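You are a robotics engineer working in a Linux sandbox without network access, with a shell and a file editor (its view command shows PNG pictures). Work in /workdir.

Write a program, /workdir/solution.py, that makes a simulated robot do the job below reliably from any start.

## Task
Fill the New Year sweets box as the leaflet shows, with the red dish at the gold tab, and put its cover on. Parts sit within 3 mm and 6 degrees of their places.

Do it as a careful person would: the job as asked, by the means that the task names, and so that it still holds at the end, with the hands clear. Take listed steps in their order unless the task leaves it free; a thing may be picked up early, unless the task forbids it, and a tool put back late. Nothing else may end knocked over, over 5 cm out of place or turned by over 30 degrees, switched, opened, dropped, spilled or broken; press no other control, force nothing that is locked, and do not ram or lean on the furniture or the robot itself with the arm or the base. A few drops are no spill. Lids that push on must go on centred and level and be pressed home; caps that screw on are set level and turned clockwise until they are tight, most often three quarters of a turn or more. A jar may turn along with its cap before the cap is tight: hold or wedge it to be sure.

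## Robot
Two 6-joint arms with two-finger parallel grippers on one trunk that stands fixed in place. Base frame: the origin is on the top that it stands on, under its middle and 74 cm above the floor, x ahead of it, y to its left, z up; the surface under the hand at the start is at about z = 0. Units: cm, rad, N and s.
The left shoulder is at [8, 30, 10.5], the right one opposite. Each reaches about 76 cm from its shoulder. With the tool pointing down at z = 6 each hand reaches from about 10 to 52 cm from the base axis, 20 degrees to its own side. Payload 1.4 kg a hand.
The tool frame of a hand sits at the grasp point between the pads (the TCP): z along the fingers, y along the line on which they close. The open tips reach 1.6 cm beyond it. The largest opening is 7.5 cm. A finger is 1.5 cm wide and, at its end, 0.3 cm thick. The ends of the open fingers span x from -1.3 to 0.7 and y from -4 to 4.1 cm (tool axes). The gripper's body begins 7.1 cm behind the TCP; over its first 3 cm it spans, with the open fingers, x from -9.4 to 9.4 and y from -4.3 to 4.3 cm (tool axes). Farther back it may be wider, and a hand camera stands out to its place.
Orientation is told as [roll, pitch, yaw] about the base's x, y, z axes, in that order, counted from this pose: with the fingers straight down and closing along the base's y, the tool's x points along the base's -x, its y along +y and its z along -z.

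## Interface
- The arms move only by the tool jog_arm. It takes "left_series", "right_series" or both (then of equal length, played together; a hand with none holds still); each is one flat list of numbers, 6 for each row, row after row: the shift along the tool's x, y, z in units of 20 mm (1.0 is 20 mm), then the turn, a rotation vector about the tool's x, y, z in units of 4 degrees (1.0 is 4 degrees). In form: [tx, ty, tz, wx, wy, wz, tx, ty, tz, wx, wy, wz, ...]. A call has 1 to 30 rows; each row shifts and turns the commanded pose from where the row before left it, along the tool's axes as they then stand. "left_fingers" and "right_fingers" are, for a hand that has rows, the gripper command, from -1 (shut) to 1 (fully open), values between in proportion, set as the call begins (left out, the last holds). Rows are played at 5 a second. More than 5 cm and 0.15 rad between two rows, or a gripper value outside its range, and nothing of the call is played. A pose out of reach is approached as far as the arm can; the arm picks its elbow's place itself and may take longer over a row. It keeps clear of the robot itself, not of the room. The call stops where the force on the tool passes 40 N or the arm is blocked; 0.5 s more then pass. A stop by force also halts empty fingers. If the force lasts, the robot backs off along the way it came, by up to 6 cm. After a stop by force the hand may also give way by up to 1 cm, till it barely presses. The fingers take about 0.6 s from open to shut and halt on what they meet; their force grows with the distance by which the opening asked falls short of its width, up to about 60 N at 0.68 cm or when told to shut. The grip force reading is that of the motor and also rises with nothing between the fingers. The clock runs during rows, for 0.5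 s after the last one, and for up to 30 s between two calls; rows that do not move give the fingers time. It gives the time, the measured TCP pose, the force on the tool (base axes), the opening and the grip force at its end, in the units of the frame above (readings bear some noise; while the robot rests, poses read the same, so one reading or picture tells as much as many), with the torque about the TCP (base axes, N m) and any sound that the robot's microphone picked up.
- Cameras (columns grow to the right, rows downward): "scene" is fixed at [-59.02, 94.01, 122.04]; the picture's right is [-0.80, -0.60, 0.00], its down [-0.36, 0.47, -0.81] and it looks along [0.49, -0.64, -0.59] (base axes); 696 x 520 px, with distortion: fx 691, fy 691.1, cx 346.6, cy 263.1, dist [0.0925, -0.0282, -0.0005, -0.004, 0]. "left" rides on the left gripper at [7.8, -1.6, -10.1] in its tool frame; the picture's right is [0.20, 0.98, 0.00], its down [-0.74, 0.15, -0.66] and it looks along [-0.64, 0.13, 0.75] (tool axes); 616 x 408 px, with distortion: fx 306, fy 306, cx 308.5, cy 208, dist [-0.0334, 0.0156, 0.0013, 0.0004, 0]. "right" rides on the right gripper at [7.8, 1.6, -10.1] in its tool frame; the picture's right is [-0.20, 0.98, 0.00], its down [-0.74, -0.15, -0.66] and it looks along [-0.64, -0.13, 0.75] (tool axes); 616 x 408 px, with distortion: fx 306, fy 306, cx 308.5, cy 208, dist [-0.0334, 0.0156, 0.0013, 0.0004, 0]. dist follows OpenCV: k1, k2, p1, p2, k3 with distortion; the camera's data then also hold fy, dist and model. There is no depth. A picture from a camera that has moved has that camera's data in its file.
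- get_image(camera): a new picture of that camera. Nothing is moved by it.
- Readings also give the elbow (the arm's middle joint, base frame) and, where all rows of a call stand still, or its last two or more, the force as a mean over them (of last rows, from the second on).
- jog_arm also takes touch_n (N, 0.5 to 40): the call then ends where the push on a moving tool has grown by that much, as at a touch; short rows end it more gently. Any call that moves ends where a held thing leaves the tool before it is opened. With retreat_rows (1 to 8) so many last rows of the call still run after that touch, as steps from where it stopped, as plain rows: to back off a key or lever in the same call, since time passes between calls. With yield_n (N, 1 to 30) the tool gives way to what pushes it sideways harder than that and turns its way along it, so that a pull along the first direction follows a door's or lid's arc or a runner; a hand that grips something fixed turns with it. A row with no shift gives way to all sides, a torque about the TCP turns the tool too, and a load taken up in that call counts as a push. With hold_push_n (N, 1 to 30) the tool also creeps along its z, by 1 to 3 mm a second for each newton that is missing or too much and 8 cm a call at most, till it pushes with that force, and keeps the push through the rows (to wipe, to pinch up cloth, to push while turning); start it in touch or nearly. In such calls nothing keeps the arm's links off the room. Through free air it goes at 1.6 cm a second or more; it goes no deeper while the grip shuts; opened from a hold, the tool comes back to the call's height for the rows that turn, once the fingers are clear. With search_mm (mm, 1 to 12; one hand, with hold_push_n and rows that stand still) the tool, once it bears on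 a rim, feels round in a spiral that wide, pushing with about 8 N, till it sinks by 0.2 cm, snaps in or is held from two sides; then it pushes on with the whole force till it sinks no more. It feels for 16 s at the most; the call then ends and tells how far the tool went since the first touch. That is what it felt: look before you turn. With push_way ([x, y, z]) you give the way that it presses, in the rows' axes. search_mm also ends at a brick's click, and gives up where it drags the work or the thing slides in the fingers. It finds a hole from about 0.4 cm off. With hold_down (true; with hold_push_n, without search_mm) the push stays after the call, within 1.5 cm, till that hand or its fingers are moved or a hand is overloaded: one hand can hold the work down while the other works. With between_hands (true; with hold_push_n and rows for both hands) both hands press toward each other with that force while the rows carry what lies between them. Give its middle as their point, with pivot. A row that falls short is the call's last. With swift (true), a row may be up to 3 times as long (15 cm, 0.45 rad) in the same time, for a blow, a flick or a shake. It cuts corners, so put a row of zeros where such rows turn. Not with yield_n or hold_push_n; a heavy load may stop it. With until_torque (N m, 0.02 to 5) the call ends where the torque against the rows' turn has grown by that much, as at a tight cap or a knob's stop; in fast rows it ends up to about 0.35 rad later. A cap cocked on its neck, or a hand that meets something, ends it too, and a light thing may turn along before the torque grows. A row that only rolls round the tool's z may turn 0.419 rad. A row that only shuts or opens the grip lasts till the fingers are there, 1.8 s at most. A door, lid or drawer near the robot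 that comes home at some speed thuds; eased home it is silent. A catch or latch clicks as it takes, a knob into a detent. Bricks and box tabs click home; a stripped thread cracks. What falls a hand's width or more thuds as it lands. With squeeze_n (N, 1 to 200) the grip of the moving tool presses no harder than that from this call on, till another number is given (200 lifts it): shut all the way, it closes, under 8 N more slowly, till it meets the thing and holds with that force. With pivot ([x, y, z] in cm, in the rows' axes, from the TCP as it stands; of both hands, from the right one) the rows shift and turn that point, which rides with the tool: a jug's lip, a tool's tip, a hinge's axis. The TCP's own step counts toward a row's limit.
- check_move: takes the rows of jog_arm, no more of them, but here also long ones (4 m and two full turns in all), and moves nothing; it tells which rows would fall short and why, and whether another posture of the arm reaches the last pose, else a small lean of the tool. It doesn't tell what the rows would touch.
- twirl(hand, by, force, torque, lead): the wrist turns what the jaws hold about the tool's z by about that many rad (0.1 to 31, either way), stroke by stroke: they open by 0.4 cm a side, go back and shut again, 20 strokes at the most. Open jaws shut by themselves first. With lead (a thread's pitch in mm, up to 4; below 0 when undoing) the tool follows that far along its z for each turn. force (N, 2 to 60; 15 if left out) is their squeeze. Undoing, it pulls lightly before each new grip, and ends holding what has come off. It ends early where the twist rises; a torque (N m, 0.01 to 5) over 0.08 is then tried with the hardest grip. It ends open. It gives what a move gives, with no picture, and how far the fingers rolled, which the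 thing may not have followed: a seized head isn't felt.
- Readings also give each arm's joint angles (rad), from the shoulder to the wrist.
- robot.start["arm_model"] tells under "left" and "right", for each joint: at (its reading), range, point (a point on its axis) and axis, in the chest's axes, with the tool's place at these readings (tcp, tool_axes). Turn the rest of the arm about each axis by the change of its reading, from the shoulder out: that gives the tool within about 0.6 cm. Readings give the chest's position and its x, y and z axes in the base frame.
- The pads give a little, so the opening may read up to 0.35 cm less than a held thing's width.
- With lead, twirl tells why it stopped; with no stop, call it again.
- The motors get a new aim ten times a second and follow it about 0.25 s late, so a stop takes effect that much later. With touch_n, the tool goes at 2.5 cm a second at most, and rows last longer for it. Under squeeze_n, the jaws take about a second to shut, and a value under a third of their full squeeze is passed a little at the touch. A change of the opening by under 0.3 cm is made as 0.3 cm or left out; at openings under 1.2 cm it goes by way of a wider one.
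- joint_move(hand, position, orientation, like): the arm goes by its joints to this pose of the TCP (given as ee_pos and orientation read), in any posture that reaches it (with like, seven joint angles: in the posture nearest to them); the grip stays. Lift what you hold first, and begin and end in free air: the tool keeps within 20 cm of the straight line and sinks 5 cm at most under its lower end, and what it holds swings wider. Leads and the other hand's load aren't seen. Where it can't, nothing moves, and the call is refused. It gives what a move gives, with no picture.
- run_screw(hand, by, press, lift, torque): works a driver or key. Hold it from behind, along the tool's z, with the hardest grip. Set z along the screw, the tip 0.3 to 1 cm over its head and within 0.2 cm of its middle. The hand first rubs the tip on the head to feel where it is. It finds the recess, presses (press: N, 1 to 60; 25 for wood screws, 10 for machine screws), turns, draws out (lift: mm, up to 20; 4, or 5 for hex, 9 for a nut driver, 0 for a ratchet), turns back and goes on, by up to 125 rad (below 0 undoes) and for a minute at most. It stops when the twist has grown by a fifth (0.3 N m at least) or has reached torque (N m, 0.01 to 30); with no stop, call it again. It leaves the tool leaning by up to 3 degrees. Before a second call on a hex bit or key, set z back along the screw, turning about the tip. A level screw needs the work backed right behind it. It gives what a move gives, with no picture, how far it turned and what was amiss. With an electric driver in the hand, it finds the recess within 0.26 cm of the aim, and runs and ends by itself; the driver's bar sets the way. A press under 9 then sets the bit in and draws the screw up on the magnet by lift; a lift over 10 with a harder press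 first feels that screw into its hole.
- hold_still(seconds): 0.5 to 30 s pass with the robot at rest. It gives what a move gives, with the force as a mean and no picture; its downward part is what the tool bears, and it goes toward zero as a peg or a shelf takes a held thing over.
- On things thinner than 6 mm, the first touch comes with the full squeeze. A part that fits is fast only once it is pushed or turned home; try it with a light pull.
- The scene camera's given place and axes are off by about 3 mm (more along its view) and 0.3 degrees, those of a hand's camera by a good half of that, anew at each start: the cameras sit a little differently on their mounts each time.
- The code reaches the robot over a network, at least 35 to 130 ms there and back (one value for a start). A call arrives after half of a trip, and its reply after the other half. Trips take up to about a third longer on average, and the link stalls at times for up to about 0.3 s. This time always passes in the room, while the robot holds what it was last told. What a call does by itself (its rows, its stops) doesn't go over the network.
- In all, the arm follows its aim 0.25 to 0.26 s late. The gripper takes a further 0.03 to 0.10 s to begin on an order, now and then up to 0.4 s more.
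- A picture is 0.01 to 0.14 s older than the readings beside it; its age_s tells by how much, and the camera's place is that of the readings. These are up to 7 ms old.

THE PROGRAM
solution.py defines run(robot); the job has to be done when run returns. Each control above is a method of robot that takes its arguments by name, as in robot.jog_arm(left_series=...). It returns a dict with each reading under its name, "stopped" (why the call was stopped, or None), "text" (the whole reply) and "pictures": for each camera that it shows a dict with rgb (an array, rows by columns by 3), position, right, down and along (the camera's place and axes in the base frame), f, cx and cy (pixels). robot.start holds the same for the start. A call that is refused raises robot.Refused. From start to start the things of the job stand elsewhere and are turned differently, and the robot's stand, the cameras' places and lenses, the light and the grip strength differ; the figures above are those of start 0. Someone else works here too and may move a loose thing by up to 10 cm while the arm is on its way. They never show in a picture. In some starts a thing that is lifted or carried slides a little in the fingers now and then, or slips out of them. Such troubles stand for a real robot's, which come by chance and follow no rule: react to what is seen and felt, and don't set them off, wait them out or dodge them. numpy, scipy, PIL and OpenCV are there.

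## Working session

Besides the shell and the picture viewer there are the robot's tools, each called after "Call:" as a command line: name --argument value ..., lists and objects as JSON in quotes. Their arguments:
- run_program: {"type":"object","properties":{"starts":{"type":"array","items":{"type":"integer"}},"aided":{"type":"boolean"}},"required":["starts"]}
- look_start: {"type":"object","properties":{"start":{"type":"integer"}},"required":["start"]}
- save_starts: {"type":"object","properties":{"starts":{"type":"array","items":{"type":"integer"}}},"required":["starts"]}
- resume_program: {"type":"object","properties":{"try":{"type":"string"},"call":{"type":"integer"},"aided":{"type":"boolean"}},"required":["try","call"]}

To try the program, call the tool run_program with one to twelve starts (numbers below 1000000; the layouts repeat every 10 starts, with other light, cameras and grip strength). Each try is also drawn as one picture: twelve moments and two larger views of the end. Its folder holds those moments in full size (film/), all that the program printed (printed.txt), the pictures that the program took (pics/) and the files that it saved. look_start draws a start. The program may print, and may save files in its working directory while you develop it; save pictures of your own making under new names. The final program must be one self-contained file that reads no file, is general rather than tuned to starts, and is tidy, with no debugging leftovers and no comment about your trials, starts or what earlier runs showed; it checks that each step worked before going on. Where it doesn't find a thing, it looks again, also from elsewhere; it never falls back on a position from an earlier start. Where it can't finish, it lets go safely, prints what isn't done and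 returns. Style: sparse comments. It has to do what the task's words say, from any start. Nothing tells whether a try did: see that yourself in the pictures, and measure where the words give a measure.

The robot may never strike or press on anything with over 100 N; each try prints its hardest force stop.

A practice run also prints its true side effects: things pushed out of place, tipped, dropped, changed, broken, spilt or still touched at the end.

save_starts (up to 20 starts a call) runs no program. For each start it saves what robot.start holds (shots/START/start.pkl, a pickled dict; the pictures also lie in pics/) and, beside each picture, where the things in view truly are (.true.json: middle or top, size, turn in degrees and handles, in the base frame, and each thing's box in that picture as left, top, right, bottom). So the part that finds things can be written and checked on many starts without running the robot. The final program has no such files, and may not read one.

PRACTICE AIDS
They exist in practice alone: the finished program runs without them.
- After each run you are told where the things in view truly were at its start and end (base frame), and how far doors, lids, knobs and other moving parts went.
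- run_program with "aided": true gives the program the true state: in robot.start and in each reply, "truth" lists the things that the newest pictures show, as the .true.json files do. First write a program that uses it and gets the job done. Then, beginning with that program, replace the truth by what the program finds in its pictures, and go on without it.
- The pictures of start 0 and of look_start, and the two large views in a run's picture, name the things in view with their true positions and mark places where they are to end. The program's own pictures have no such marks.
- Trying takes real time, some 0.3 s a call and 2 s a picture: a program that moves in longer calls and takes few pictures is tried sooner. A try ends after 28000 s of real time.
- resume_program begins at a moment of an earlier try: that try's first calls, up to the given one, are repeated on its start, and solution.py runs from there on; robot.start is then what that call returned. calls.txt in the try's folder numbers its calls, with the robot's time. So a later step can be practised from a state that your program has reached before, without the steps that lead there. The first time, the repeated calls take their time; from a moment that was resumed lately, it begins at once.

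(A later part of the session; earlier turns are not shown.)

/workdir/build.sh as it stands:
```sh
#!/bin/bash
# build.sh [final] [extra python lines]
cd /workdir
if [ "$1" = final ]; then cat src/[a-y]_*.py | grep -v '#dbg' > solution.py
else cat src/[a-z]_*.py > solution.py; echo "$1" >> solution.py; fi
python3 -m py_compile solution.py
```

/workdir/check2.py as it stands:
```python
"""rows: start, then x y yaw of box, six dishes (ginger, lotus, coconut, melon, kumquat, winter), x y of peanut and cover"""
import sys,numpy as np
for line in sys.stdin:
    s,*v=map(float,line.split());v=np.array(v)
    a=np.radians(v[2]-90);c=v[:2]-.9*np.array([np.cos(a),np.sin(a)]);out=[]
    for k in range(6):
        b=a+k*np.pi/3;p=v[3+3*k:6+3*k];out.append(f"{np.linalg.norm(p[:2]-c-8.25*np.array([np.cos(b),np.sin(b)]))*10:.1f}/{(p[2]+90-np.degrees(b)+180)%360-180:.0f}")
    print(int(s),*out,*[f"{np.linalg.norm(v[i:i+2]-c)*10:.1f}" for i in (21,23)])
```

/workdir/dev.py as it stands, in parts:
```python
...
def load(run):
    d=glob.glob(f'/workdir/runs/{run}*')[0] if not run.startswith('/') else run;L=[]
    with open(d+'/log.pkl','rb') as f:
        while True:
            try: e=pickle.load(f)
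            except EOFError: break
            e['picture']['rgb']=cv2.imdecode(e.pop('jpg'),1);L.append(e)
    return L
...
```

Call:
run_program --starts '[601230,614571,627812,638943,641074,659385,662596,675607,688718,693829,704132,717257]'

```text
start 601230: the program ran to its end; ended at 449 s after 347 calls; force stops 0; side effects: none; picture: runs/039_start601230/film.png
truly, at the start (base frame, cm): lacquer sweets box middle [29.0, -21.0, 1.5], turned -87.0 degrees; ginger dish middle [29.8, -64.0, 1.6], turned -102.0 degrees; lotus seed dish middle [47.0, -45.7, 1.6], turned 178.0 degrees; coconut dish middle [17.7, -42.3, 1.6], turned -175.0 degrees; melon seed dish middle [46.6, -62.1, 1.6], turned 4.0 degrees; kumquat dish middle [4.6, -59.8, 1.6], turned -125.0 degrees; winter melon dish middle [33.2, -43.4, 1.6], turned -106.0 degrees; peanut dish middle [50.0, -9.0, 2.5], turned -89.0 degrees; sweets box cover middle [28.5, 11.9, 4.2], turned -177.0 degrees
truly, at the end (base frame, cm): lacquer sweets box middle [29.0, -21.0, 1.5], turned -87.0 degrees; ginger dish middle [21.7, -21.4, 2.6], turned 92.0 degrees; lotus seed dish middle [26.1, -28.4, 2.6], turned 153.0 degrees; coconut dish middle [34.4, -27.8, 2.6], turned -147.0 degrees; melon seed dish middle [38.1, -20.6, 2.6], turned -87.0 degrees; kumquat dish middle [33.7, -13.6, 2.6], turned -27.0 degrees; winter melon dish middle [25.5, -13.9, 2.6], turned 33.0 degrees; peanut dish middle [30.0, -21.0, 3.5], turned -97.0 degrees; sweets box cover middle [29.8, -21.0, 5.2], turned 145.0 degrees; leaflet middle [65.2, -28.0, 13.3], turned -90.0 degrees; folded pink t-shirt middle [25.3, 90.7, 5.2], turned -90.0 degrees; folded white t-shirt middle [26.0, 90.7, 3.1],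 turned -89.0 degrees; folded blue t-shirt middle [24.7, 91.3, 1.0], turned -91.0 degrees

start 614571: the program ran to its end; ended at 687 s after 563 calls; force stops 0; side effects: none; picture: runs/039_start614571/film.png
truly, at the start (base frame, cm): lacquer sweets box middle [26.9, -24.2, 1.5], turned -92.0 degrees; ginger dish middle [30.6, -61.7, 1.6], turned -86.0 degrees; lotus seed dish middle [45.1, -50.0, 1.6], turned -109.0 degrees; coconut dish middle [20.7, -46.0, 1.6], turned -95.0 degrees; melon seed dish middle [48.2, -69.8, 1.6], turned 66.0 degrees; kumquat dish middle [14.1, -59.9, 1.6], turned 5.0 degrees; winter melon dish middle [31.1, -45.8, 1.6], turned -91.0 degrees; peanut dish middle [48.8, -4.1, 2.5], turned -74.0 degrees; sweets box cover middle [42.0, 17.3, 4.2], turned -6.0 degrees
truly, at the end (base frame, cm): lacquer sweets box middle [26.4, -25.4, 1.5], turned -92.0 degrees; ginger dish middle [19.0, -25.3, 2.6], turned 88.0 degrees; lotus seed dish middle [22.8, -32.5, 2.6], turned 148.0 degrees; coconut dish middle [31.1, -32.7, 2.6], turned -152.0 degrees; melon seed dish middle [35.5, -25.7, 2.6], turned -92.0 degrees; kumquat dish middle [31.6, -18.4, 2.6], turned -32.0 degrees; winter melon dish middle [23.4, -18.2, 2.6], turned 28.0 degrees; peanut dish middle [27.1, -25.4, 3.5], turned -91.0 degrees; sweets box cover middle [27.1, -25.4, 5.2], turned -62.0 degrees; leaflet middle [65.9, -26.4, 13.3], turned -92.0 degrees; folded pink t-shirt middle [25.3, 90.7, 5.2], turned -90.0 degrees; folded white t-shirt middle [26.0, 90.7, 3.1], turned -89.0 degrees; folded blue t-shirt middle [24.7, 91.3, 1.0], turned -91.0 degrees
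Trying the green part again: it does not show over its seat.
Trying the white part again: it has slipped out of the fingers.
Trying the cover part again: it has slipped out of the fingers.

start 627812: the program ran to its end; ended at 481 s after 396 calls; force stops 0; side effects: none; picture: runs/039_start627812/film.png
truly, at the start (base frame, cm): lacquer sweets box middle [26.2, -24.2, 1.5], turned -90.0 degrees; ginger dish middle [28.9, -62.8, 1.6], turned 76.0 degrees; lotus seed dish middle [51.2, -55.6, 1.6], turned -16.0 degrees; coconut dish middle [7.1, -50.7, 1.6], turned -115.0 degrees; melon seed dish middle [55.6, -70.9, 1.6], turned -70.0 degrees; kumquat dish middle [7.1, -65.7, 1.6], turned -98.0 degrees; winter melon dish middle [35.3, -45.7, 1.6], turned -80.0 degrees; peanut dish middle [48.9, -14.8, 2.5], turned -88.0 degrees; sweets box cover middle [35.3, 10.8, 4.2], turned 175.0 degrees
truly, at the end (base frame, cm): lacquer sweets box middle [26.2, -24.2, 1.5], turned -90.0 degrees; ginger dish middle [18.8, -24.3, 2.6], turned 91.0 degrees; lotus seed dish middle [22.9, -31.5, 2.6], turned 151.0 degrees; coconut dish middle [31.3, -31.4, 2.6], turned -150.0 degrees; melon seed dish middle [35.4, -24.3, 2.6], turned -90.0 degrees; kumquat dish middle [31.2, -17.2, 2.6], turned -30.0 degrees; winter melon dish middle [23.0, -17.2, 2.6], turned 30.0 degrees; peanut dish middle [27.0, -24.3, 3.5], turned -92.0 degrees; sweets box cover middle [27.2, -24.3, 5.2], turned 138.0 degrees; leaflet middle [65.9, -25.0, 13.3], turned -90.0 degrees; folded pink t-shirt middle [25.3, 90.7, 5.2], turned -90.0 degrees; folded white t-shirt middle [26.0, 90.7, 3.1], turned -89.0 degrees; folded blue t-shirt middle [24.7, 91.3, 1.0],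 turned -91.0 degrees
Trying the yellow part again: the fingers did not get down to it.

start 638943: the program ran to its end; ended at 431 s after 339 calls; force stops 0; side effects: none; picture: runs/039_start638943/film.png
truly, at the start (base frame, cm): lacquer sweets box middle [29.1, -21.5, 1.5], turned -88.0 degrees; ginger dish middle [31.1, -72.0, 1.6], turned 84.0 degrees; lotus seed dish middle [45.9, -47.5, 1.6], turned -104.0 degrees; coconut dish middle [10.6, -46.8, 1.6], turned 34.0 degrees; melon seed dish middle [60.5, -60.1, 1.6], turned 11.0 degrees; kumquat dish middle [8.1, -65.8, 1.6], turned 144.0 degrees; winter melon dish middle [31.4, -52.1, 1.6], turned -83.0 degrees; peanut dish middle [49.9, -10.9, 2.5], turned -87.0 degrees; sweets box cover middle [36.0, 12.7, 4.2], turned 72.0 degrees; leaflet middle [65.7, -26.6, 13.3], turned -90.0 degrees
truly, at the end (base frame, cm): lacquer sweets box middle [29.1, -21.5, 1.5], turned -88.0 degrees; ginger dish middle [21.7, -21.7, 2.6], turned 92.0 degrees; lotus seed dish middle [26.1, -28.8, 2.6], turned 153.0 degrees; coconut dish middle [34.3, -28.5, 2.6], turned -148.0 degrees; melon seed dish middle [38.4, -21.2, 2.6], turned -88.0 degrees; kumquat dish middle [33.9, -14.2, 2.6], turned -28.0 degrees; winter melon dish middle [25.6, -14.5, 2.6], turned 32.0 degrees; peanut dish middle [30.0, -21.6, 3.5], turned -92.0 degrees; sweets box cover middle [29.9, -21.6, 5.2], turned 35.0 degrees; leaflet middle [65.7, -26.6, 13.3], turned -90.0 degrees; folded pink t-shirt middle [25.3, 90.7, 5.2], turned -90.0 degrees; folded white t-shirt middle [26.0, 90.7, 3.1], turned -89.0 degrees; folded blue t-shirt middle [24.7, 91.3, 1.0], turned -91.0 degrees

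start 641074: the program ran to its end; ended at 399 s after 331 calls; force stops 0; side effects: none; picture: runs/039_start641074/film.png
truly, at the start (base frame, cm): lacquer sweets box middle [29.7, -23.9, 1.5], turned -178.0 degrees; ginger dish middle [30.3, -64.0, 1.6], turned -89.0 degrees; lotus seed dish middle [46.0, -49.6, 1.6], turned -109.0 degrees; coconut dish middle [17.8, -52.4, 1.6], turned 11.0 degrees; melon seed dish middle [50.6, -64.3, 1.6], turned -156.0 degrees; kumquat dish middle [14.7, -64.8, 1.6], turned -152.0 degrees; winter melon dish middle [34.5, -50.7, 1.6], turned -88.0 degrees; peanut dish middle [50.3, -14.0, 2.5], turned -86.0 degrees; sweets box cover middle [39.3, 10.4, 4.2], turned -71.0 degrees
truly, at the end (base frame, cm): lacquer sweets box middle [29.7, -23.9, 1.5], turned -178.0 degrees; ginger dish middle [29.3, -16.6, 2.6], turned 2.0 degrees; lotus seed dish middle [22.5, -20.9, 2.6], turned 62.0 degrees; coconut dish middle [22.6, -29.2, 2.6], turned 122.0 degrees; melon seed dish middle [30.0, -33.2, 2.6], turned -178.0 degrees; kumquat dish middle [37.0, -28.7, 2.6], turned -118.0 degrees; winter melon dish middle [36.6, -20.5, 2.6], turned -58.0 degrees; peanut dish middle [29.7, -24.9, 3.5], turned -92.0 degrees; sweets box cover middle [29.7, -24.9, 5.2], turned -106.0 degrees; leaflet middle [66.2, -28.8, 13.3], turned -90.0 degrees; folded pink t-shirt middle [25.3, 90.7, 5.2], turned -90.0 degrees; folded white t-shirt middle [26.0, 90.7, 3.1], turned -89.0 degrees; folded blue t-shirt middle [24.7, 91.3, 1.0], turned -91.0 degrees

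start 659385: the program ran to its end; ended at 473 s after 364 calls; force stops 0; side effects: none; picture: runs/039_start659385/film.png
truly, at the start (base frame, cm): lacquer sweets box middle [29.1, -25.0, 1.5], turned -86.0 degrees; ginger dish middle [29.8, -63.4, 1.6], turned -84.0 degrees; lotus seed dish middle [42.2, -48.6, 1.6], turned -86.0 degrees; coconut dish middle [20.0, -47.0, 1.6], turned -87.0 degrees; melon seed dish middle [47.3, -72.9, 1.6], turned 23.0 degrees; kumquat dish middle [15.4, -62.9, 1.6], turned -131.0 degrees; winter melon dish middle [30.2, -47.2, 1.6], turned -92.0 degrees; peanut dish middle [50.0, -18.0, 2.5], turned -92.0 degrees; sweets box cover middle [36.3, 12.1, 4.2], turned -67.0 degrees
truly, at the end (base frame, cm): lacquer sweets box middle [29.1, -25.0, 1.5], turned -86.0 degrees; ginger dish middle [21.6, -25.5, 2.6], turned 94.0 degrees; lotus seed dish middle [26.2, -32.4, 2.6], turned 154.0 degrees; coconut dish middle [34.7, -31.9, 2.6], turned -146.0 degrees; melon seed dish middle [38.3, -24.5, 2.6], turned -86.0 degrees; kumquat dish middle [33.6, -17.7, 2.6], turned -26.0 degrees; winter melon dish middle [25.4, -18.2, 2.6], turned 34.0 degrees; peanut dish middle [29.9, -25.1, 3.5], turned -90.0 degrees; sweets box cover middle [29.9, -25.0, 5.2], turned -111.0 degrees; leaflet middle [65.7, -27.8, 13.3], turned -90.0 degrees; folded pink t-shirt middle [25.3, 90.7, 5.2], turned -90.0 degrees; folded white t-shirt middle [26.0, 90.7, 3.1], turned -89.0 degrees; folded blue t-shirt middle [24.7, 91.3, 1.0], turned -91.0 degrees
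Trying the yellow part again: it has slipped out of the fingers.

start 662596: the program ran to its end; ended at 521 s after 414 calls; force stops 0; side effects: none; picture: runs/039_start662596/film.png
truly, at the start (base frame, cm): lacquer sweets box middle [27.9, -20.6, 1.5], turned -84.0 degrees; ginger dish middle [26.9, -67.1, 1.6], turned 134.0 degrees; lotus seed dish middle [44.9, -49.2, 1.6], turned 70.0 degrees; coconut dish middle [10.6, -47.2, 1.6], turned 38.0 degrees; melon seed dish middle [57.7, -63.8, 1.6], turned -33.0 degrees; kumquat dish middle [6.2, -61.8, 1.6], turned -177.0 degrees; winter melon dish middle [31.8, -52.0, 1.6], turned -89.0 degrees; peanut dish middle [49.5, -12.2, 2.5], turned -82.0 degrees; sweets box cover middle [38.4, 16.2, 4.2], turned 102.0 degrees
truly, at the end (base frame, cm): lacquer sweets box middle [27.9, -20.6, 1.5], turned -84.0 degrees; ginger dish middle [20.6, -21.4, 2.6], turned 97.0 degrees; lotus seed dish middle [25.5, -28.1, 2.6], turned 156.0 degrees; coconut dish middle [33.6, -27.2, 2.6], turned -144.0 degrees; melon seed dish middle [37.0, -19.6, 2.6], turned -83.0 degrees; kumquat dish middle [32.1, -12.9, 2.6], turned -24.0 degrees; winter melon dish middle [23.8, -13.8, 2.6], turned 37.0 degrees; peanut dish middle [28.8, -20.5, 3.5], turned -77.0 degrees; sweets box cover middle [28.7, -20.5, 5.2], turned 71.0 degrees; leaflet middle [65.9, -23.3, 13.3], turned -91.0 degrees; folded pink t-shirt middle [25.3, 90.7, 5.2], turned -90.0 degrees; folded white t-shirt middle [26.0, 90.7, 3.1], turned -89.0 degrees; folded blue t-shirt middle [24.7, 91.3, 1.0], turned -91.0 degrees

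start 675607: the program ran to its end; ended at 427 s after 352 calls; force stops 0; side effects: none; picture: runs/039_start675607/film.png
truly, at the start (base frame, cm): lacquer sweets box middle [30.3, -24.3, 1.5], turned -91.0 degrees; ginger dish middle [22.9, -74.8, 1.6], turned -14.0 degrees; lotus seed dish middle [45.2, -47.2, 1.6], turned -91.0 degrees; coconut dish middle [20.3, -46.0, 1.6], turned -99.0 degrees; melon seed dish middle [41.5, -64.5, 1.6], turned -88.0 degrees; kumquat dish middle [11.4, -60.4, 1.6], turned -19.0 degrees; winter melon dish middle [31.0, -50.1, 1.6], turned -91.0 degrees; peanut dish middle [50.3, -12.8, 2.5], turned -93.0 degrees; sweets box cover middle [38.3, 9.4, 4.2], turned -82.0 degrees
truly, at the end (base frame, cm): lacquer sweets box middle [30.3, -24.3, 1.5], turned -91.0 degrees; ginger dish middle [23.0, -24.3, 2.6], turned 89.0 degrees; lotus seed dish middle [26.9, -31.5, 2.6], turned 150.0 degrees; coconut dish middle [35.3, -31.6, 2.6], turned -151.0 degrees; melon seed dish middle [39.5, -24.4, 2.6], turned -91.0 degrees; kumquat dish middle [35.5, -17.2, 2.6], turned -31.0 degrees; winter melon dish middle [27.1, -17.2, 2.6], turned 29.0 degrees; peanut dish middle [31.2, -24.4, 3.5], turned -105.0 degrees; sweets box cover middle [31.2, -24.4, 5.2], turned -119.0 degrees; leaflet middle [66.0, -23.6, 13.3], turned -90.0 degrees; folded pink t-shirt middle [25.3, 90.7, 5.2], turned -90.0 degrees; folded white t-shirt middle [26.0, 90.7, 3.1], turned -89.0 degrees; folded blue t-shirt middle [24.7, 91.3, 1.0], turned -91.0 degrees

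start 688718: the program ran to its end; ended at 491 s after 420 calls; force stops 0; side effects: none; picture: runs/039_start688718/film.png
truly, at the start (base frame, cm): lacquer sweets box middle [26.1, -22.7, 1.5], turned 179.0 degrees; ginger dish middle [28.9, -63.1, 1.6], turned -75.0 degrees; lotus seed dish middle [48.7, -45.9, 1.6], turned 72.0 degrees; coconut dish middle [15.6, -48.3, 1.6], turned -98.0 degrees; melon seed dish middle [44.2, -65.6, 1.6], turned 77.0 degrees; kumquat dish middle [11.2, -67.9, 1.6], turned 42.0 degrees; winter melon dish middle [30.7, -45.6, 1.6], turned -68.0 degrees; peanut dish middle [49.5, -14.1, 2.5], turned -92.0 degrees; sweets box cover middle [41.9, 15.9, 4.2], turned -117.0 degrees; leaflet middle [65.7, -26.3, 13.3], turned -90.0 degrees
truly, at the end (base frame, cm): lacquer sweets box middle [26.1, -22.8, 1.5], turned 179.0 degrees; ginger dish middle [26.2, -15.5, 2.6], turned -1.0 degrees; lotus seed dish middle [19.0, -19.4, 2.6], turned 59.0 degrees; coconut dish middle [18.9, -27.7, 2.6], turned 119.0 degrees; melon seed dish middle [26.0, -32.0, 2.6], turned 179.0 degrees; kumquat dish middle [33.1, -28.0, 2.6], turned -121.0 degrees; winter melon dish middle [33.2, -19.6, 2.6], turned -61.0 degrees; peanut dish middle [26.0, -23.8, 3.5], turned -107.0 degrees; sweets box cover middle [26.0, -23.8, 5.2], turned -155.0 degrees; leaflet middle [65.7, -26.3, 13.3], turned -90.0 degrees; folded pink t-shirt middle [25.3, 90.7, 5.2], turned -90.0 degrees; folded white t-shirt middle [26.0, 90.7, 3.1], turned -89.0 degrees; folded blue t-shirt middle [24.7, 91.3, 1.0], turned -91.0 degrees

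start 693829: the program ran to its end; ended at 479 s after 357 calls; force stops 0; side effects: none; picture: runs/039_start693829/film.png
truly, at the start (base frame, cm): lacquer sweets box middle [27.5, -21.4, 1.5], turned -89.0 degrees; ginger dish middle [30.6, -63.4, 1.6], turned -85.0 degrees; lotus seed dish middle [46.8, -45.7, 1.6], turned 81.0 degrees; coconut dish middle [17.7, -43.2, 1.6], turned 30.0 degrees; melon seed dish middle [44.5, -60.6, 1.6], turned -176.0 degrees; kumquat dish middle [12.8, -64.8, 1.6], turned -23.0 degrees; winter melon dish middle [33.4, -46.3, 1.6], turned -89.0 degrees; peanut dish middle [49.1, -15.3, 2.5], turned -83.0 degrees; sweets box cover middle [36.7, 12.7, 4.2], turned -175.0 degrees
truly, at the end (base frame, cm): lacquer sweets box middle [27.5, -21.4, 1.5], turned -89.0 degrees; ginger dish middle [20.3, -21.6, 2.6], turned 91.0 degrees; lotus seed dish middle [24.3, -28.6, 2.6], turned 151.0 degrees; coconut dish middle [32.7, -28.6, 2.6], turned -149.0 degrees; melon seed dish middle [36.8, -21.3, 2.6], turned -88.0 degrees; kumquat dish middle [32.4, -14.3, 2.6], turned -29.0 degrees; winter melon dish middle [24.2, -14.4, 2.6], turned 31.0 degrees; peanut dish middle [28.5, -21.5, 3.5], turned -80.0 degrees; sweets box cover middle [28.3, -21.6, 5.2], turned 153.0 degrees; leaflet middle [66.0, -19.7, 13.3], turned -90.0 degrees; folded pink t-shirt middle [25.3, 90.7, 5.2], turned -90.0 degrees; folded white t-shirt middle [26.0, 90.7, 3.1], turned -89.0 degrees; folded blue t-shirt middle [24.7, 91.3, 1.0], turned -91.0 degrees

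start 704132: the program ran to its end; ended at 524 s after 407 calls; force stops 0; side effects: none; picture: runs/039_start704132/film.png
truly, at the start (base frame, cm): lacquer sweets box middle [26.2, -24.2, 1.5], turned -90.0 degrees; ginger dish middle [28.9, -62.8, 1.6], turned 76.0 degrees; lotus seed dish middle [51.2, -55.6, 1.6], turned -16.0 degrees; coconut dish middle [7.1, -50.7, 1.6], turned -115.0 degrees; melon seed dish middle [55.6, -70.9, 1.6], turned -70.0 degrees; kumquat dish middle [7.1, -65.7, 1.6], turned -98.0 degrees; winter melon dish middle [35.3, -45.7, 1.6], turned -80.0 degrees; peanut dish middle [48.9, -14.8, 2.5], turned -88.0 degrees; sweets box cover middle [35.3, 10.8, 4.2], turned 175.0 degrees
truly, at the end (base frame, cm): lacquer sweets box middle [26.2, -24.2, 1.5], turned -90.0 degrees; ginger dish middle [19.0, -24.2, 2.6], turned 90.0 degrees; lotus seed dish middle [23.0, -31.5, 2.6], turned 151.0 degrees; coconut dish middle [31.4, -31.4, 2.6], turned -150.0 degrees; melon seed dish middle [35.4, -24.1, 2.6], turned -90.0 degrees; kumquat dish middle [31.3, -17.1, 2.6], turned -30.0 degrees; winter melon dish middle [22.9, -17.1, 2.6], turned 30.0 degrees; peanut dish middle [27.0, -24.2, 3.5], turned -80.0 degrees; sweets box cover middle [27.0, -24.2, 5.2], turned 142.0 degrees; leaflet middle [65.9, -25.0, 13.3], turned -90.0 degrees; folded pink t-shirt middle [25.3, 90.7, 5.2], turned -90.0 degrees; folded white t-shirt middle [26.0, 90.7, 3.1], turned -89.0 degrees; folded blue t-shirt middle [24.7, 91.3, 1.0], turned -91.0 degrees
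Trying the purple part again: it has slipped out of the fingers.
Trying the cover part again: it has slipped out of the fingers.

start 717257: the program ran to its end; ended at 457 s after 374 calls; force stops 0; side effects: none; picture: runs/039_start717257/film.png
truly, at the start (base frame, cm): lacquer sweets box middle [30.3, -24.3, 1.5], turned -91.0 degrees; ginger dish middle [22.9, -74.8, 1.6], turned -14.0 degrees; lotus seed dish middle [45.2, -47.2, 1.6], turned -91.0 degrees; coconut dish middle [20.3, -46.0, 1.6], turned -99.0 degrees; melon seed dish middle [41.5, -64.5, 1.6], turned -88.0 degrees; kumquat dish middle [11.4, -60.4, 1.6], turned -19.0 degrees; winter melon dish middle [31.0, -50.1, 1.6], turned -91.0 degrees; peanut dish middle [50.3, -12.8, 2.5], turned -93.0 degrees; sweets box cover middle [38.3, 9.4, 4.2], turned -82.0 degrees
truly, at the end (base frame, cm): lacquer sweets box middle [30.3, -24.3, 1.5], turned -91.0 degrees; ginger dish middle [22.9, -24.2, 2.6], turned 89.0 degrees; lotus seed dish middle [26.9, -31.5, 2.6], turned 150.0 degrees; coconut dish middle [35.3, -31.6, 2.6], turned -151.0 degrees; melon seed dish middle [39.5, -24.4, 2.6], turned -91.0 degrees; kumquat dish middle [35.4, -17.1, 2.6], turned -30.0 degrees; winter melon dish middle [27.1, -17.1, 2.6], turned 29.0 degrees; peanut dish middle [31.1, -24.3, 3.5], turned -105.0 degrees; sweets box cover middle [31.1, -24.3, 5.2], turned -123.0 degrees; leaflet middle [66.0, -23.6, 13.3], turned -90.0 degrees; folded pink t-shirt middle [25.3, 90.7, 5.2], turned -90.0 degrees; folded white t-shirt middle [26.0, 90.7, 3.1], turned -89.0 degrees; folded blue t-shirt middle [24.7, 91.3, 1.0], turned -91.0 degrees
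```

```bash
cd /workdir && python3 check2.py <<'E'
601230 29.0 -21.0 -87 21.7 -21.4 92 26.1 -28.4 153 34.4 -27.8 -147 38.1 -20.6 -87 33.7 -13.6 -27 25.5 -13.9 33 30.0 -21.0 29.8 -21.0
614571 26.4 -25.4 -92 19.0 -25.3 88 22.8 -32.5 148 31.1 -32.7 -152 35.5 -25.7 -92 31.6 -18.4 -32 23.4 -18.2 28 27.1 -25.4 27.1 -25.4
627812 26.2 -24.2 -90 18.8 -24.3 91 22.9 -31.5 151 31.3 -31.4 -150 35.4 -24.3 -90 31.2 -17.2 -30 23.0 -17.2 30 27.0 -24.3 27.2 -24.3
638943 29.1 -21.5 -88 21.7 -21.7 92 26.1 -28.8 153 34.3 -28.5 -148 38.4 -21.2 -88 33.9 -14.2 -28 25.6 -14.5 32 30.0 -21.6 29.9 -21.6
641074 29.7 -23.9 -178 29.3 -16.6 2 22.5 -20.9 62 22.6 -29.2 122 30.0 -33.2 -178 37.0 -28.7 -118 36.6 -20.5 -58 29.7 -24.9 29.7 -24.9
659385 29.1 -25.0 -86 21.6 -25.5 94 26.2 -32.4 154 34.7 -31.9 -146 38.3 -24.5 -86 33.6 -17.7 -26 25.4 -18.2 34 29.9 -25.1 29.9 -25.0
662596 27.9 -20.6 -84 20.6 -21.4 97 25.5 -28.1 156 33.6 -27.2 -144 37.0 -19.6 -83 32.1 -12.9 -24 23.8 -13.8 37 28.8 -20.5 28.7 -20.5
675607 30.3 -24.3 -91 23.0 -24.3 89 26.9 -31.5 150 35.3 -31.6 -151 39.5 -24.4 -91 35.5 -17.2 -31 27.1 -17.2 29 31.2 -24.4 31.2 -24.4
688718 26.1 -22.8 179 26.2 -15.5 -1 19.0 -19.4 59 18.9 -27.7 119 26.0 -32.0 179 33.1 -28.0 -121 33.2 -19.6 -61 26.0 -23.8 26.0 -23.8
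693829 27.5 -21.4 -89 20.3 -21.6 91 24.3 -28.6 151 32.7 -28.6 -149 36.8 -21.3 -88 32.4 -14.3 -29 24.2 -14.4 31 28.5 -21.5 28.3 -21.6
704132 26.2 -24.2 -90 19.0 -24.2 90 23.0 -31.5 151 31.4 -31.4 -150 35.4 -24.1 -90 31.3 -17.1 -30 22.9 -17.1 30 27.0 -24.2 27.0 -24.2
717257 30.3 -24.3 -91 22.9 -24.2 89 26.9 -31.5 150 35.3 -31.6 -151 39.5 -24.4 -91 35.4 -17.1 -30 27.1 -17.1 29 31.1 -24.3 31.1 -24.3
E
ls runs/039_start614571 runs/039_start614571/pics | head -30; cat runs/039_start614571/calls.txt | head -5
```

```text
601230 0.4/-1 1.1/0 0.7/0 0.9/0 0.6/0 1.6/0 1.1 1.1
614571 1.7/0 1.5/0 0.7/0 0.5/0 0.8/0 0.6/0 2.0 2.0
627812 1.1/1 1.7/1 0.9/0 1.1/0 1.5/0 1.5/0 1.4 1.4
638943 0.8/0 0.5/1 0.8/0 1.6/0 0.3/0 0.4/0 1.3 1.6
641074 1.5/0 0.6/0 1.4/0 1.6/0 0.3/0 1.5/0 1.1 1.1
659385 1.7/0 1.9/0 1.5/0 1.6/0 1.8/0 1.0/-0 1.9 1.2
662596 0.3/1 0.8/0 0.5/0 0.4/1 0.9/0 1.5/1 0.1 1.0
675607 1.4/0 1.2/1 1.2/0 0.8/0 0.7/0 1.4/0 0.8 0.8
688718 0.6/0 0.5/0 0.3/0 0.8/0 0.8/0 1.4/0 1.3 1.3
693829 1.7/0 1.0/0 1.5/0 1.6/1 1.3/0 1.0/0 1.5 2.4
704132 1.5/0 1.6/1 1.8/0 1.1/0 0.9/0 0.9/0 1.0 1.0
717257 0.6/0 1.2/1 1.2/0 0.8/0 1.5/1 1.0/0 1.0 1.0
runs/039_start614571:
calls.txt
film
film.png
pics
printed.txt
solution.py

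runs/039_start614571/pics:
000_left.json
000_left.png
000_right.json
000_right.png
000_scene.json
000_scene.png
004_scene.json
004_scene.png
008_right.json
008_right.png
011_right.json
011_right.png
015_right.json
015_right.png
018_right.json
018_right.png
022_right.json
022_right.png
025_right.json
025_right.png
031_right.json
1 3.5 s jog_arm
2 5.7 s jog_arm
3 5.8 s get_image
4 10.1 s check_move
5 13.6 s jog_arm
```

View /workdir/runs/039_start614571/film.png

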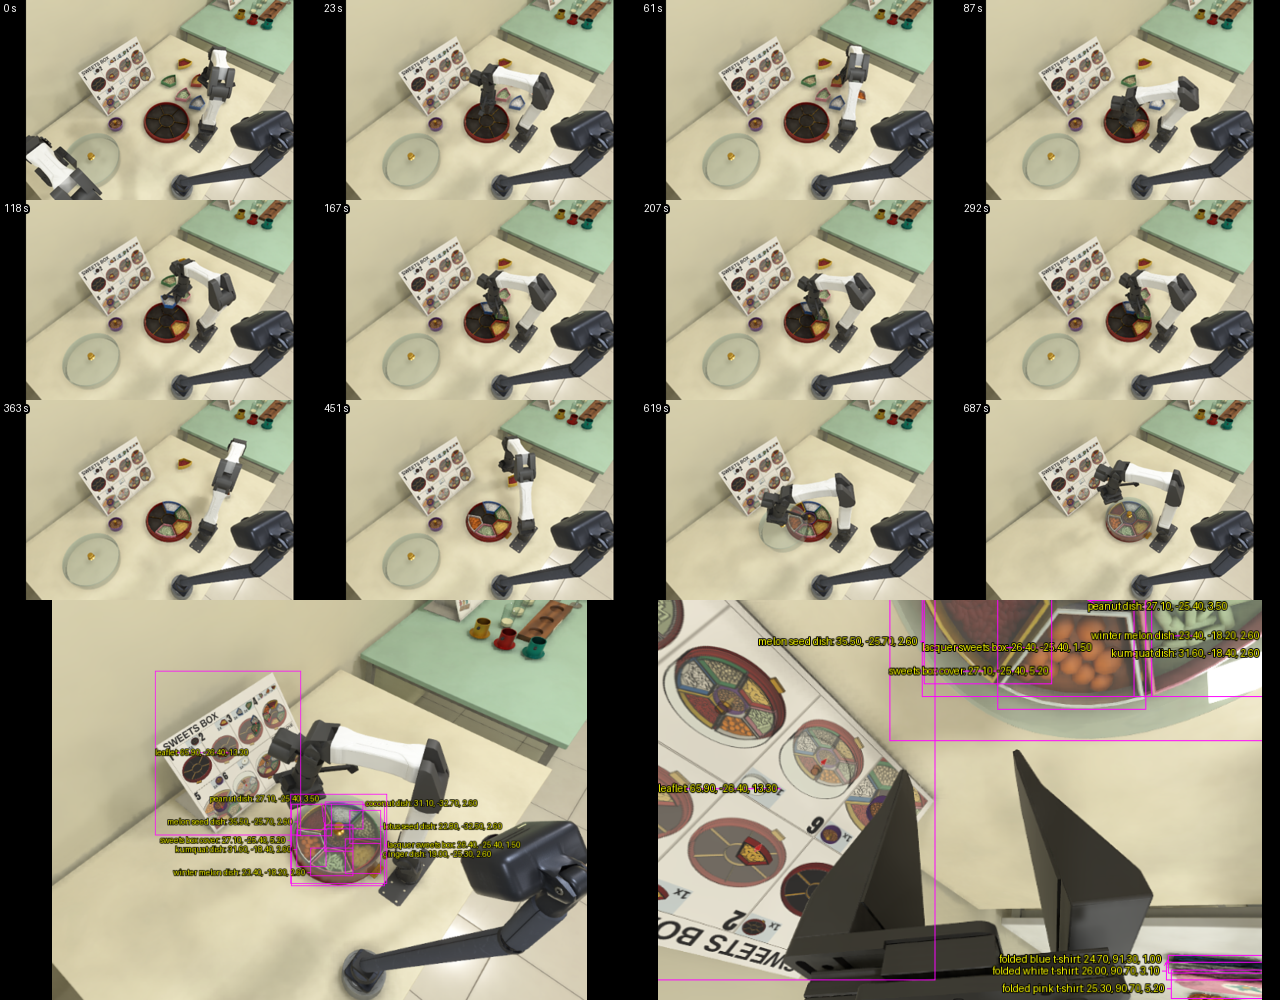

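```bash
cd /workdir && ./build.sh && awk '$2>140 && $2<300 && /get_image/' runs/039_start614571/calls.txt | tr '\n' ';' | cut -c1-1500
```

```text
102 140.3 s get_image;107 147.8 s get_image;114 157.7 s get_image;118 163.6 s get_image;120 165.3 s get_image;124 169.9 s get_image;127 173.3 s get_image;131 177.7 s get_image;133 179.3 s get_image;137 183.0 s get_image;140 185.8 s get_image;144 190.3 s get_image;148 194.6 s get_image;152 198.9 s get_image;156 202.7 s get_image;159 205.5 s get_image;163 209.8 s get_image;167 214.2 s get_image;171 218.6 s get_image;173 220.4 s get_image;178 226.0 s get_image;180 228.1 s get_image;182 229.9 s get_image;186 234.1 s get_image;190 237.9 s get_image;191 238.2 s get_image;196 246.4 s get_image;201 254.3 s get_image;204 258.8 s get_image;207 261.9 s get_image;210 265.8 s get_image;215 269.4 s get_image;220 271.7 s get_image;227 281.5 s get_image;231 287.2 s get_image;235 291.8 s get_image;238 294.4 s get_image;242 298.4 s get_image;
```

Call:
run_program --starts '[614571,627812]'

```text
start 614571: the program ran to its end; ended at 466 s after 388 calls; force stops 0; side effects: none; picture: runs/040_start614571/film.png
truly, at the start (base frame, cm): lacquer sweets box middle [26.9, -24.2, 1.5], turned -92.0 degrees; ginger dish middle [30.6, -61.7, 1.6], turned -86.0 degrees; lotus seed dish middle [45.1, -50.0, 1.6], turned -109.0 degrees; coconut dish middle [20.7, -46.0, 1.6], turned -95.0 degrees; melon seed dish middle [48.2, -69.8, 1.6], turned 66.0 degrees; kumquat dish middle [14.1, -59.9, 1.6], turned 5.0 degrees; winter melon dish middle [31.1, -45.8, 1.6], turned -91.0 degrees; peanut dish middle [48.8, -4.1, 2.5], turned -74.0 degrees; sweets box cover middle [42.0, 17.3, 4.2], turned -6.0 degrees
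truly, at the end (base frame, cm): lacquer sweets box middle [26.9, -24.2, 1.5], turned -92.0 degrees; ginger dish middle [19.6, -24.2, 2.6], turned 88.0 degrees; lotus seed dish middle [23.5, -31.4, 2.6], turned 149.0 degrees; coconut dish middle [31.9, -31.6, 2.6], turned -151.0 degrees; melon seed dish middle [36.2, -24.3, 2.6], turned -91.0 degrees; kumquat dish middle [32.2, -17.1, 2.6], turned -31.0 degrees; winter melon dish middle [23.7, -17.0, 2.6], turned 29.0 degrees; peanut dish middle [27.7, -24.3, 3.5], turned -81.0 degrees; sweets box cover middle [27.7, -24.3, 5.2], turned -46.0 degrees; leaflet middle [65.9, -26.4, 13.3], turned -92.0 degrees; folded pink t-shirt middle [25.3, 90.7, 5.2], turned -90.0 degrees; folded white t-shirt middle [26.0, 90.7, 3.1], turned -89.0 degrees; folded blue t-shirt middle [24.7, 91.3, 1.0], turned -91.0 degrees

start 627812: the program ran to its end; ended at 453 s after 376 calls; force stops 0; side effects: none; picture: runs/040_start627812/film.png
truly, at the start (base frame, cm): lacquer sweets box middle [26.2, -24.2, 1.5], turned -90.0 degrees; ginger dish middle [28.9, -62.8, 1.6], turned 76.0 degrees; lotus seed dish middle [51.2, -55.6, 1.6], turned -16.0 degrees; coconut dish middle [7.1, -50.7, 1.6], turned -115.0 degrees; melon seed dish middle [55.6, -70.9, 1.6], turned -70.0 degrees; kumquat dish middle [7.1, -65.7, 1.6], turned -98.0 degrees; winter melon dish middle [35.3, -45.7, 1.6], turned -80.0 degrees; peanut dish middle [48.9, -14.8, 2.5], turned -88.0 degrees; sweets box cover middle [35.3, 10.8, 4.2], turned 175.0 degrees
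truly, at the end (base frame, cm): lacquer sweets box middle [26.2, -24.2, 1.5], turned -90.0 degrees; ginger dish middle [18.8, -24.3, 2.6], turned 91.0 degrees; lotus seed dish middle [23.0, -31.5, 2.6], turned 151.0 degrees; coconut dish middle [31.3, -31.4, 2.6], turned -150.0 degrees; melon seed dish middle [35.3, -24.2, 2.6], turned -90.0 degrees; kumquat dish middle [31.2, -17.1, 2.6], turned -30.0 degrees; winter melon dish middle [22.9, -17.2, 2.6], turned 30.0 degrees; peanut dish middle [27.1, -24.3, 3.5], turned -86.0 degrees; sweets box cover middle [27.1, -24.3, 5.2], turned 137.0 degrees; leaflet middle [65.9, -25.0, 13.3], turned -90.0 degrees; folded pink t-shirt middle [25.3, 90.7, 5.2], turned -90.0 degrees; folded white t-shirt middle [26.0, 90.7, 3.1], turned -89.0 degrees; folded blue t-shirt middle [24.7, 91.3, 1.0], turned -91.0 degrees
```

```bash
cd /workdir && python3 - <<'E'
import cv2,numpy as np,json,glob
d='runs/039_start614571/pics/'
fs=sorted(glob.glob(d+'*_right.png'))
sel=[f for f in fs if 107<=int(f.split('/')[-1][:3])<=202]
print([f.split('/')[-1][:3] for f in sel])
ims=[]
for f in sel[:24]:
    im=cv2.imread(f)[::-1,::-1].copy();j=json.load(open(f[:-3]+'json'))
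    im=cv2.resize(im,None,fx=.75,fy=.75,interpolation=cv2.INTER_AREA)
    cv2.putText(im,f.split('/')[-1][:3]+' '+str(np.round(j['position'],1)),(5,20),0,.55,(0,255,255),2);ims.append(im)
while len(ims)%4: ims.append(ims[0]*0)
cv2.imwrite('/tmp/a.png',np.vstack([np.hstack(ims[i:i+4]) for i in range(0,len(ims),4)]))
E
```

```text
['109', '114', '118', '122', '128', '136', '140', '142', '147', '150', '155', '157', '161', '165', '169', '173', '178', '182', '185', '190', '194', '199', '201']
```

View /tmp/a.png

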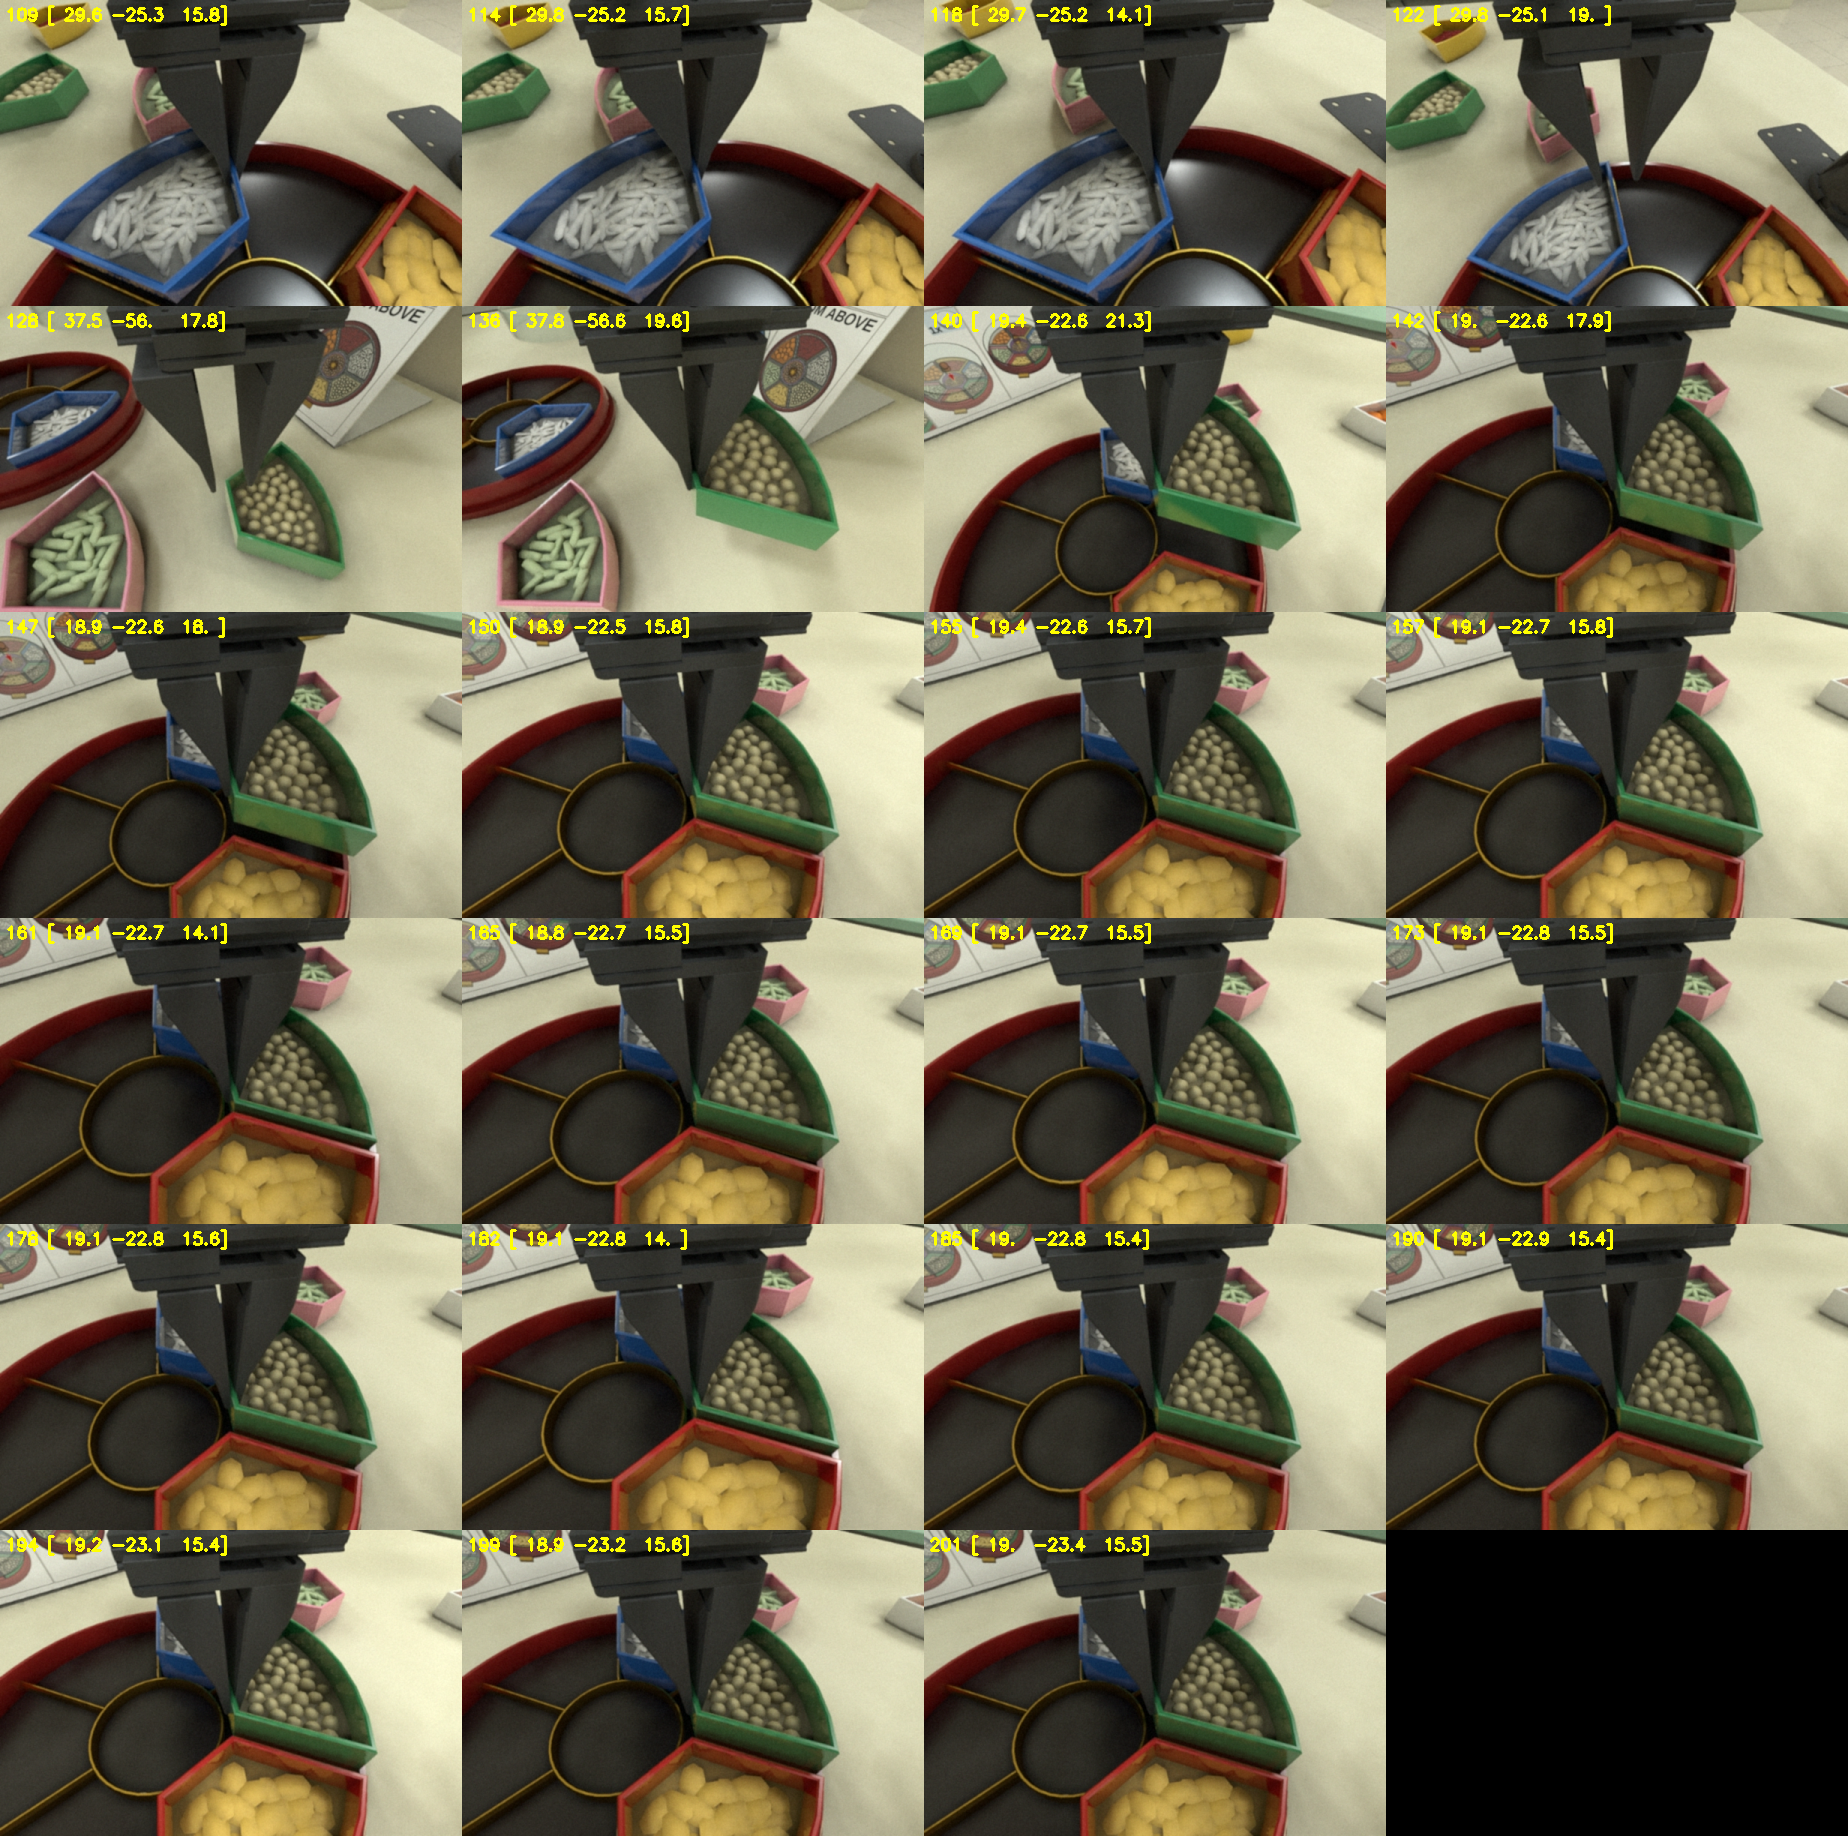

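```bash
cd /workdir && grep -n "^pick\|^insert\|^bottom\|^LOOK" runs/040_start614571/debug.txt | awk '/pick green/{on=1} /pick pink/{on=0} on' | cut -c1-170; cat runs/039_start614571/pics/161_right.json; ls runs/040_start614571
```

```text
117:pick green [-0.   -0.05 -0.07 -0.    0.   -0.  ] grasp [-3.6  -0.41  3.25] 0.0 lean 0.16
125:LOOK 29 t 152.7 tcp [ 40.68 -48.56   9.66] green:0.79/84 box:0.79/242 pink:0.54/69
128:LOOK 30 t 158.6 tcp [ 24.75 -26.97  11.06] green:0.65/70 box:0.81/213 white:0.77/38
133:LOOK 31 t 162.9 tcp [ 24.29 -27.09   7.89] green:0.59/63 box:0.80/188
134:insert 4.7 0 [-1.09 -0.97 37.83] [-0.24 -0.04 -0.04] 0.26
138:LOOK 32 t 166.3 tcp [ 24.23 -27.25   5.82] green:0.68/61 box:0.75/162 pink:0.70/37
139:insert 2.65 0 [-0.76 -0.26 18.57] [0.74 0.69 0.56] 0.26
144:LOOK 33 t 170.0 tcp [ 24.27 -27.32   4.16] green:0.65/55 box:0.65/123
145:bottom [-0.49 -0.93  1.65] [-1.1   0.05 -0.23]
148:LOOK 34 t 174.9 tcp [ 24.16 -27.21   8.75] box:0.79/179 green:0.72/79 white:0.78/36 pink:0.63/36
151:LOOK 35 t 179.6 tcp [ 26.54 -44.43   7.73] yellow:0.65/34 pink:0.77/119
{"position": [19.14, -22.67, 14.14], "right": [0.6705, 0.7417, -0.0159], "down": [0.5705, -0.5017, 0.6502], "along": [0.4743, -0.445, -0.7595], "f": 306.0, "cx": 308.5, "cy": 208.0, "fy": 306.0, "dist": [-0.0334, 0.0156, 0.0013, 0.0004, 0], "model": "radial", "age_s": 0.067}calls.txt
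debug.txt
film
film.png
log.pkl
pics
printed.txt
solution.py
state_None.pkl
state_blue.pkl
state_cover.pkl
state_green.pkl
state_pink.pkl
state_purple.pkl
state_red.pkl
state_white.pkl
state_yellow.pkl
```

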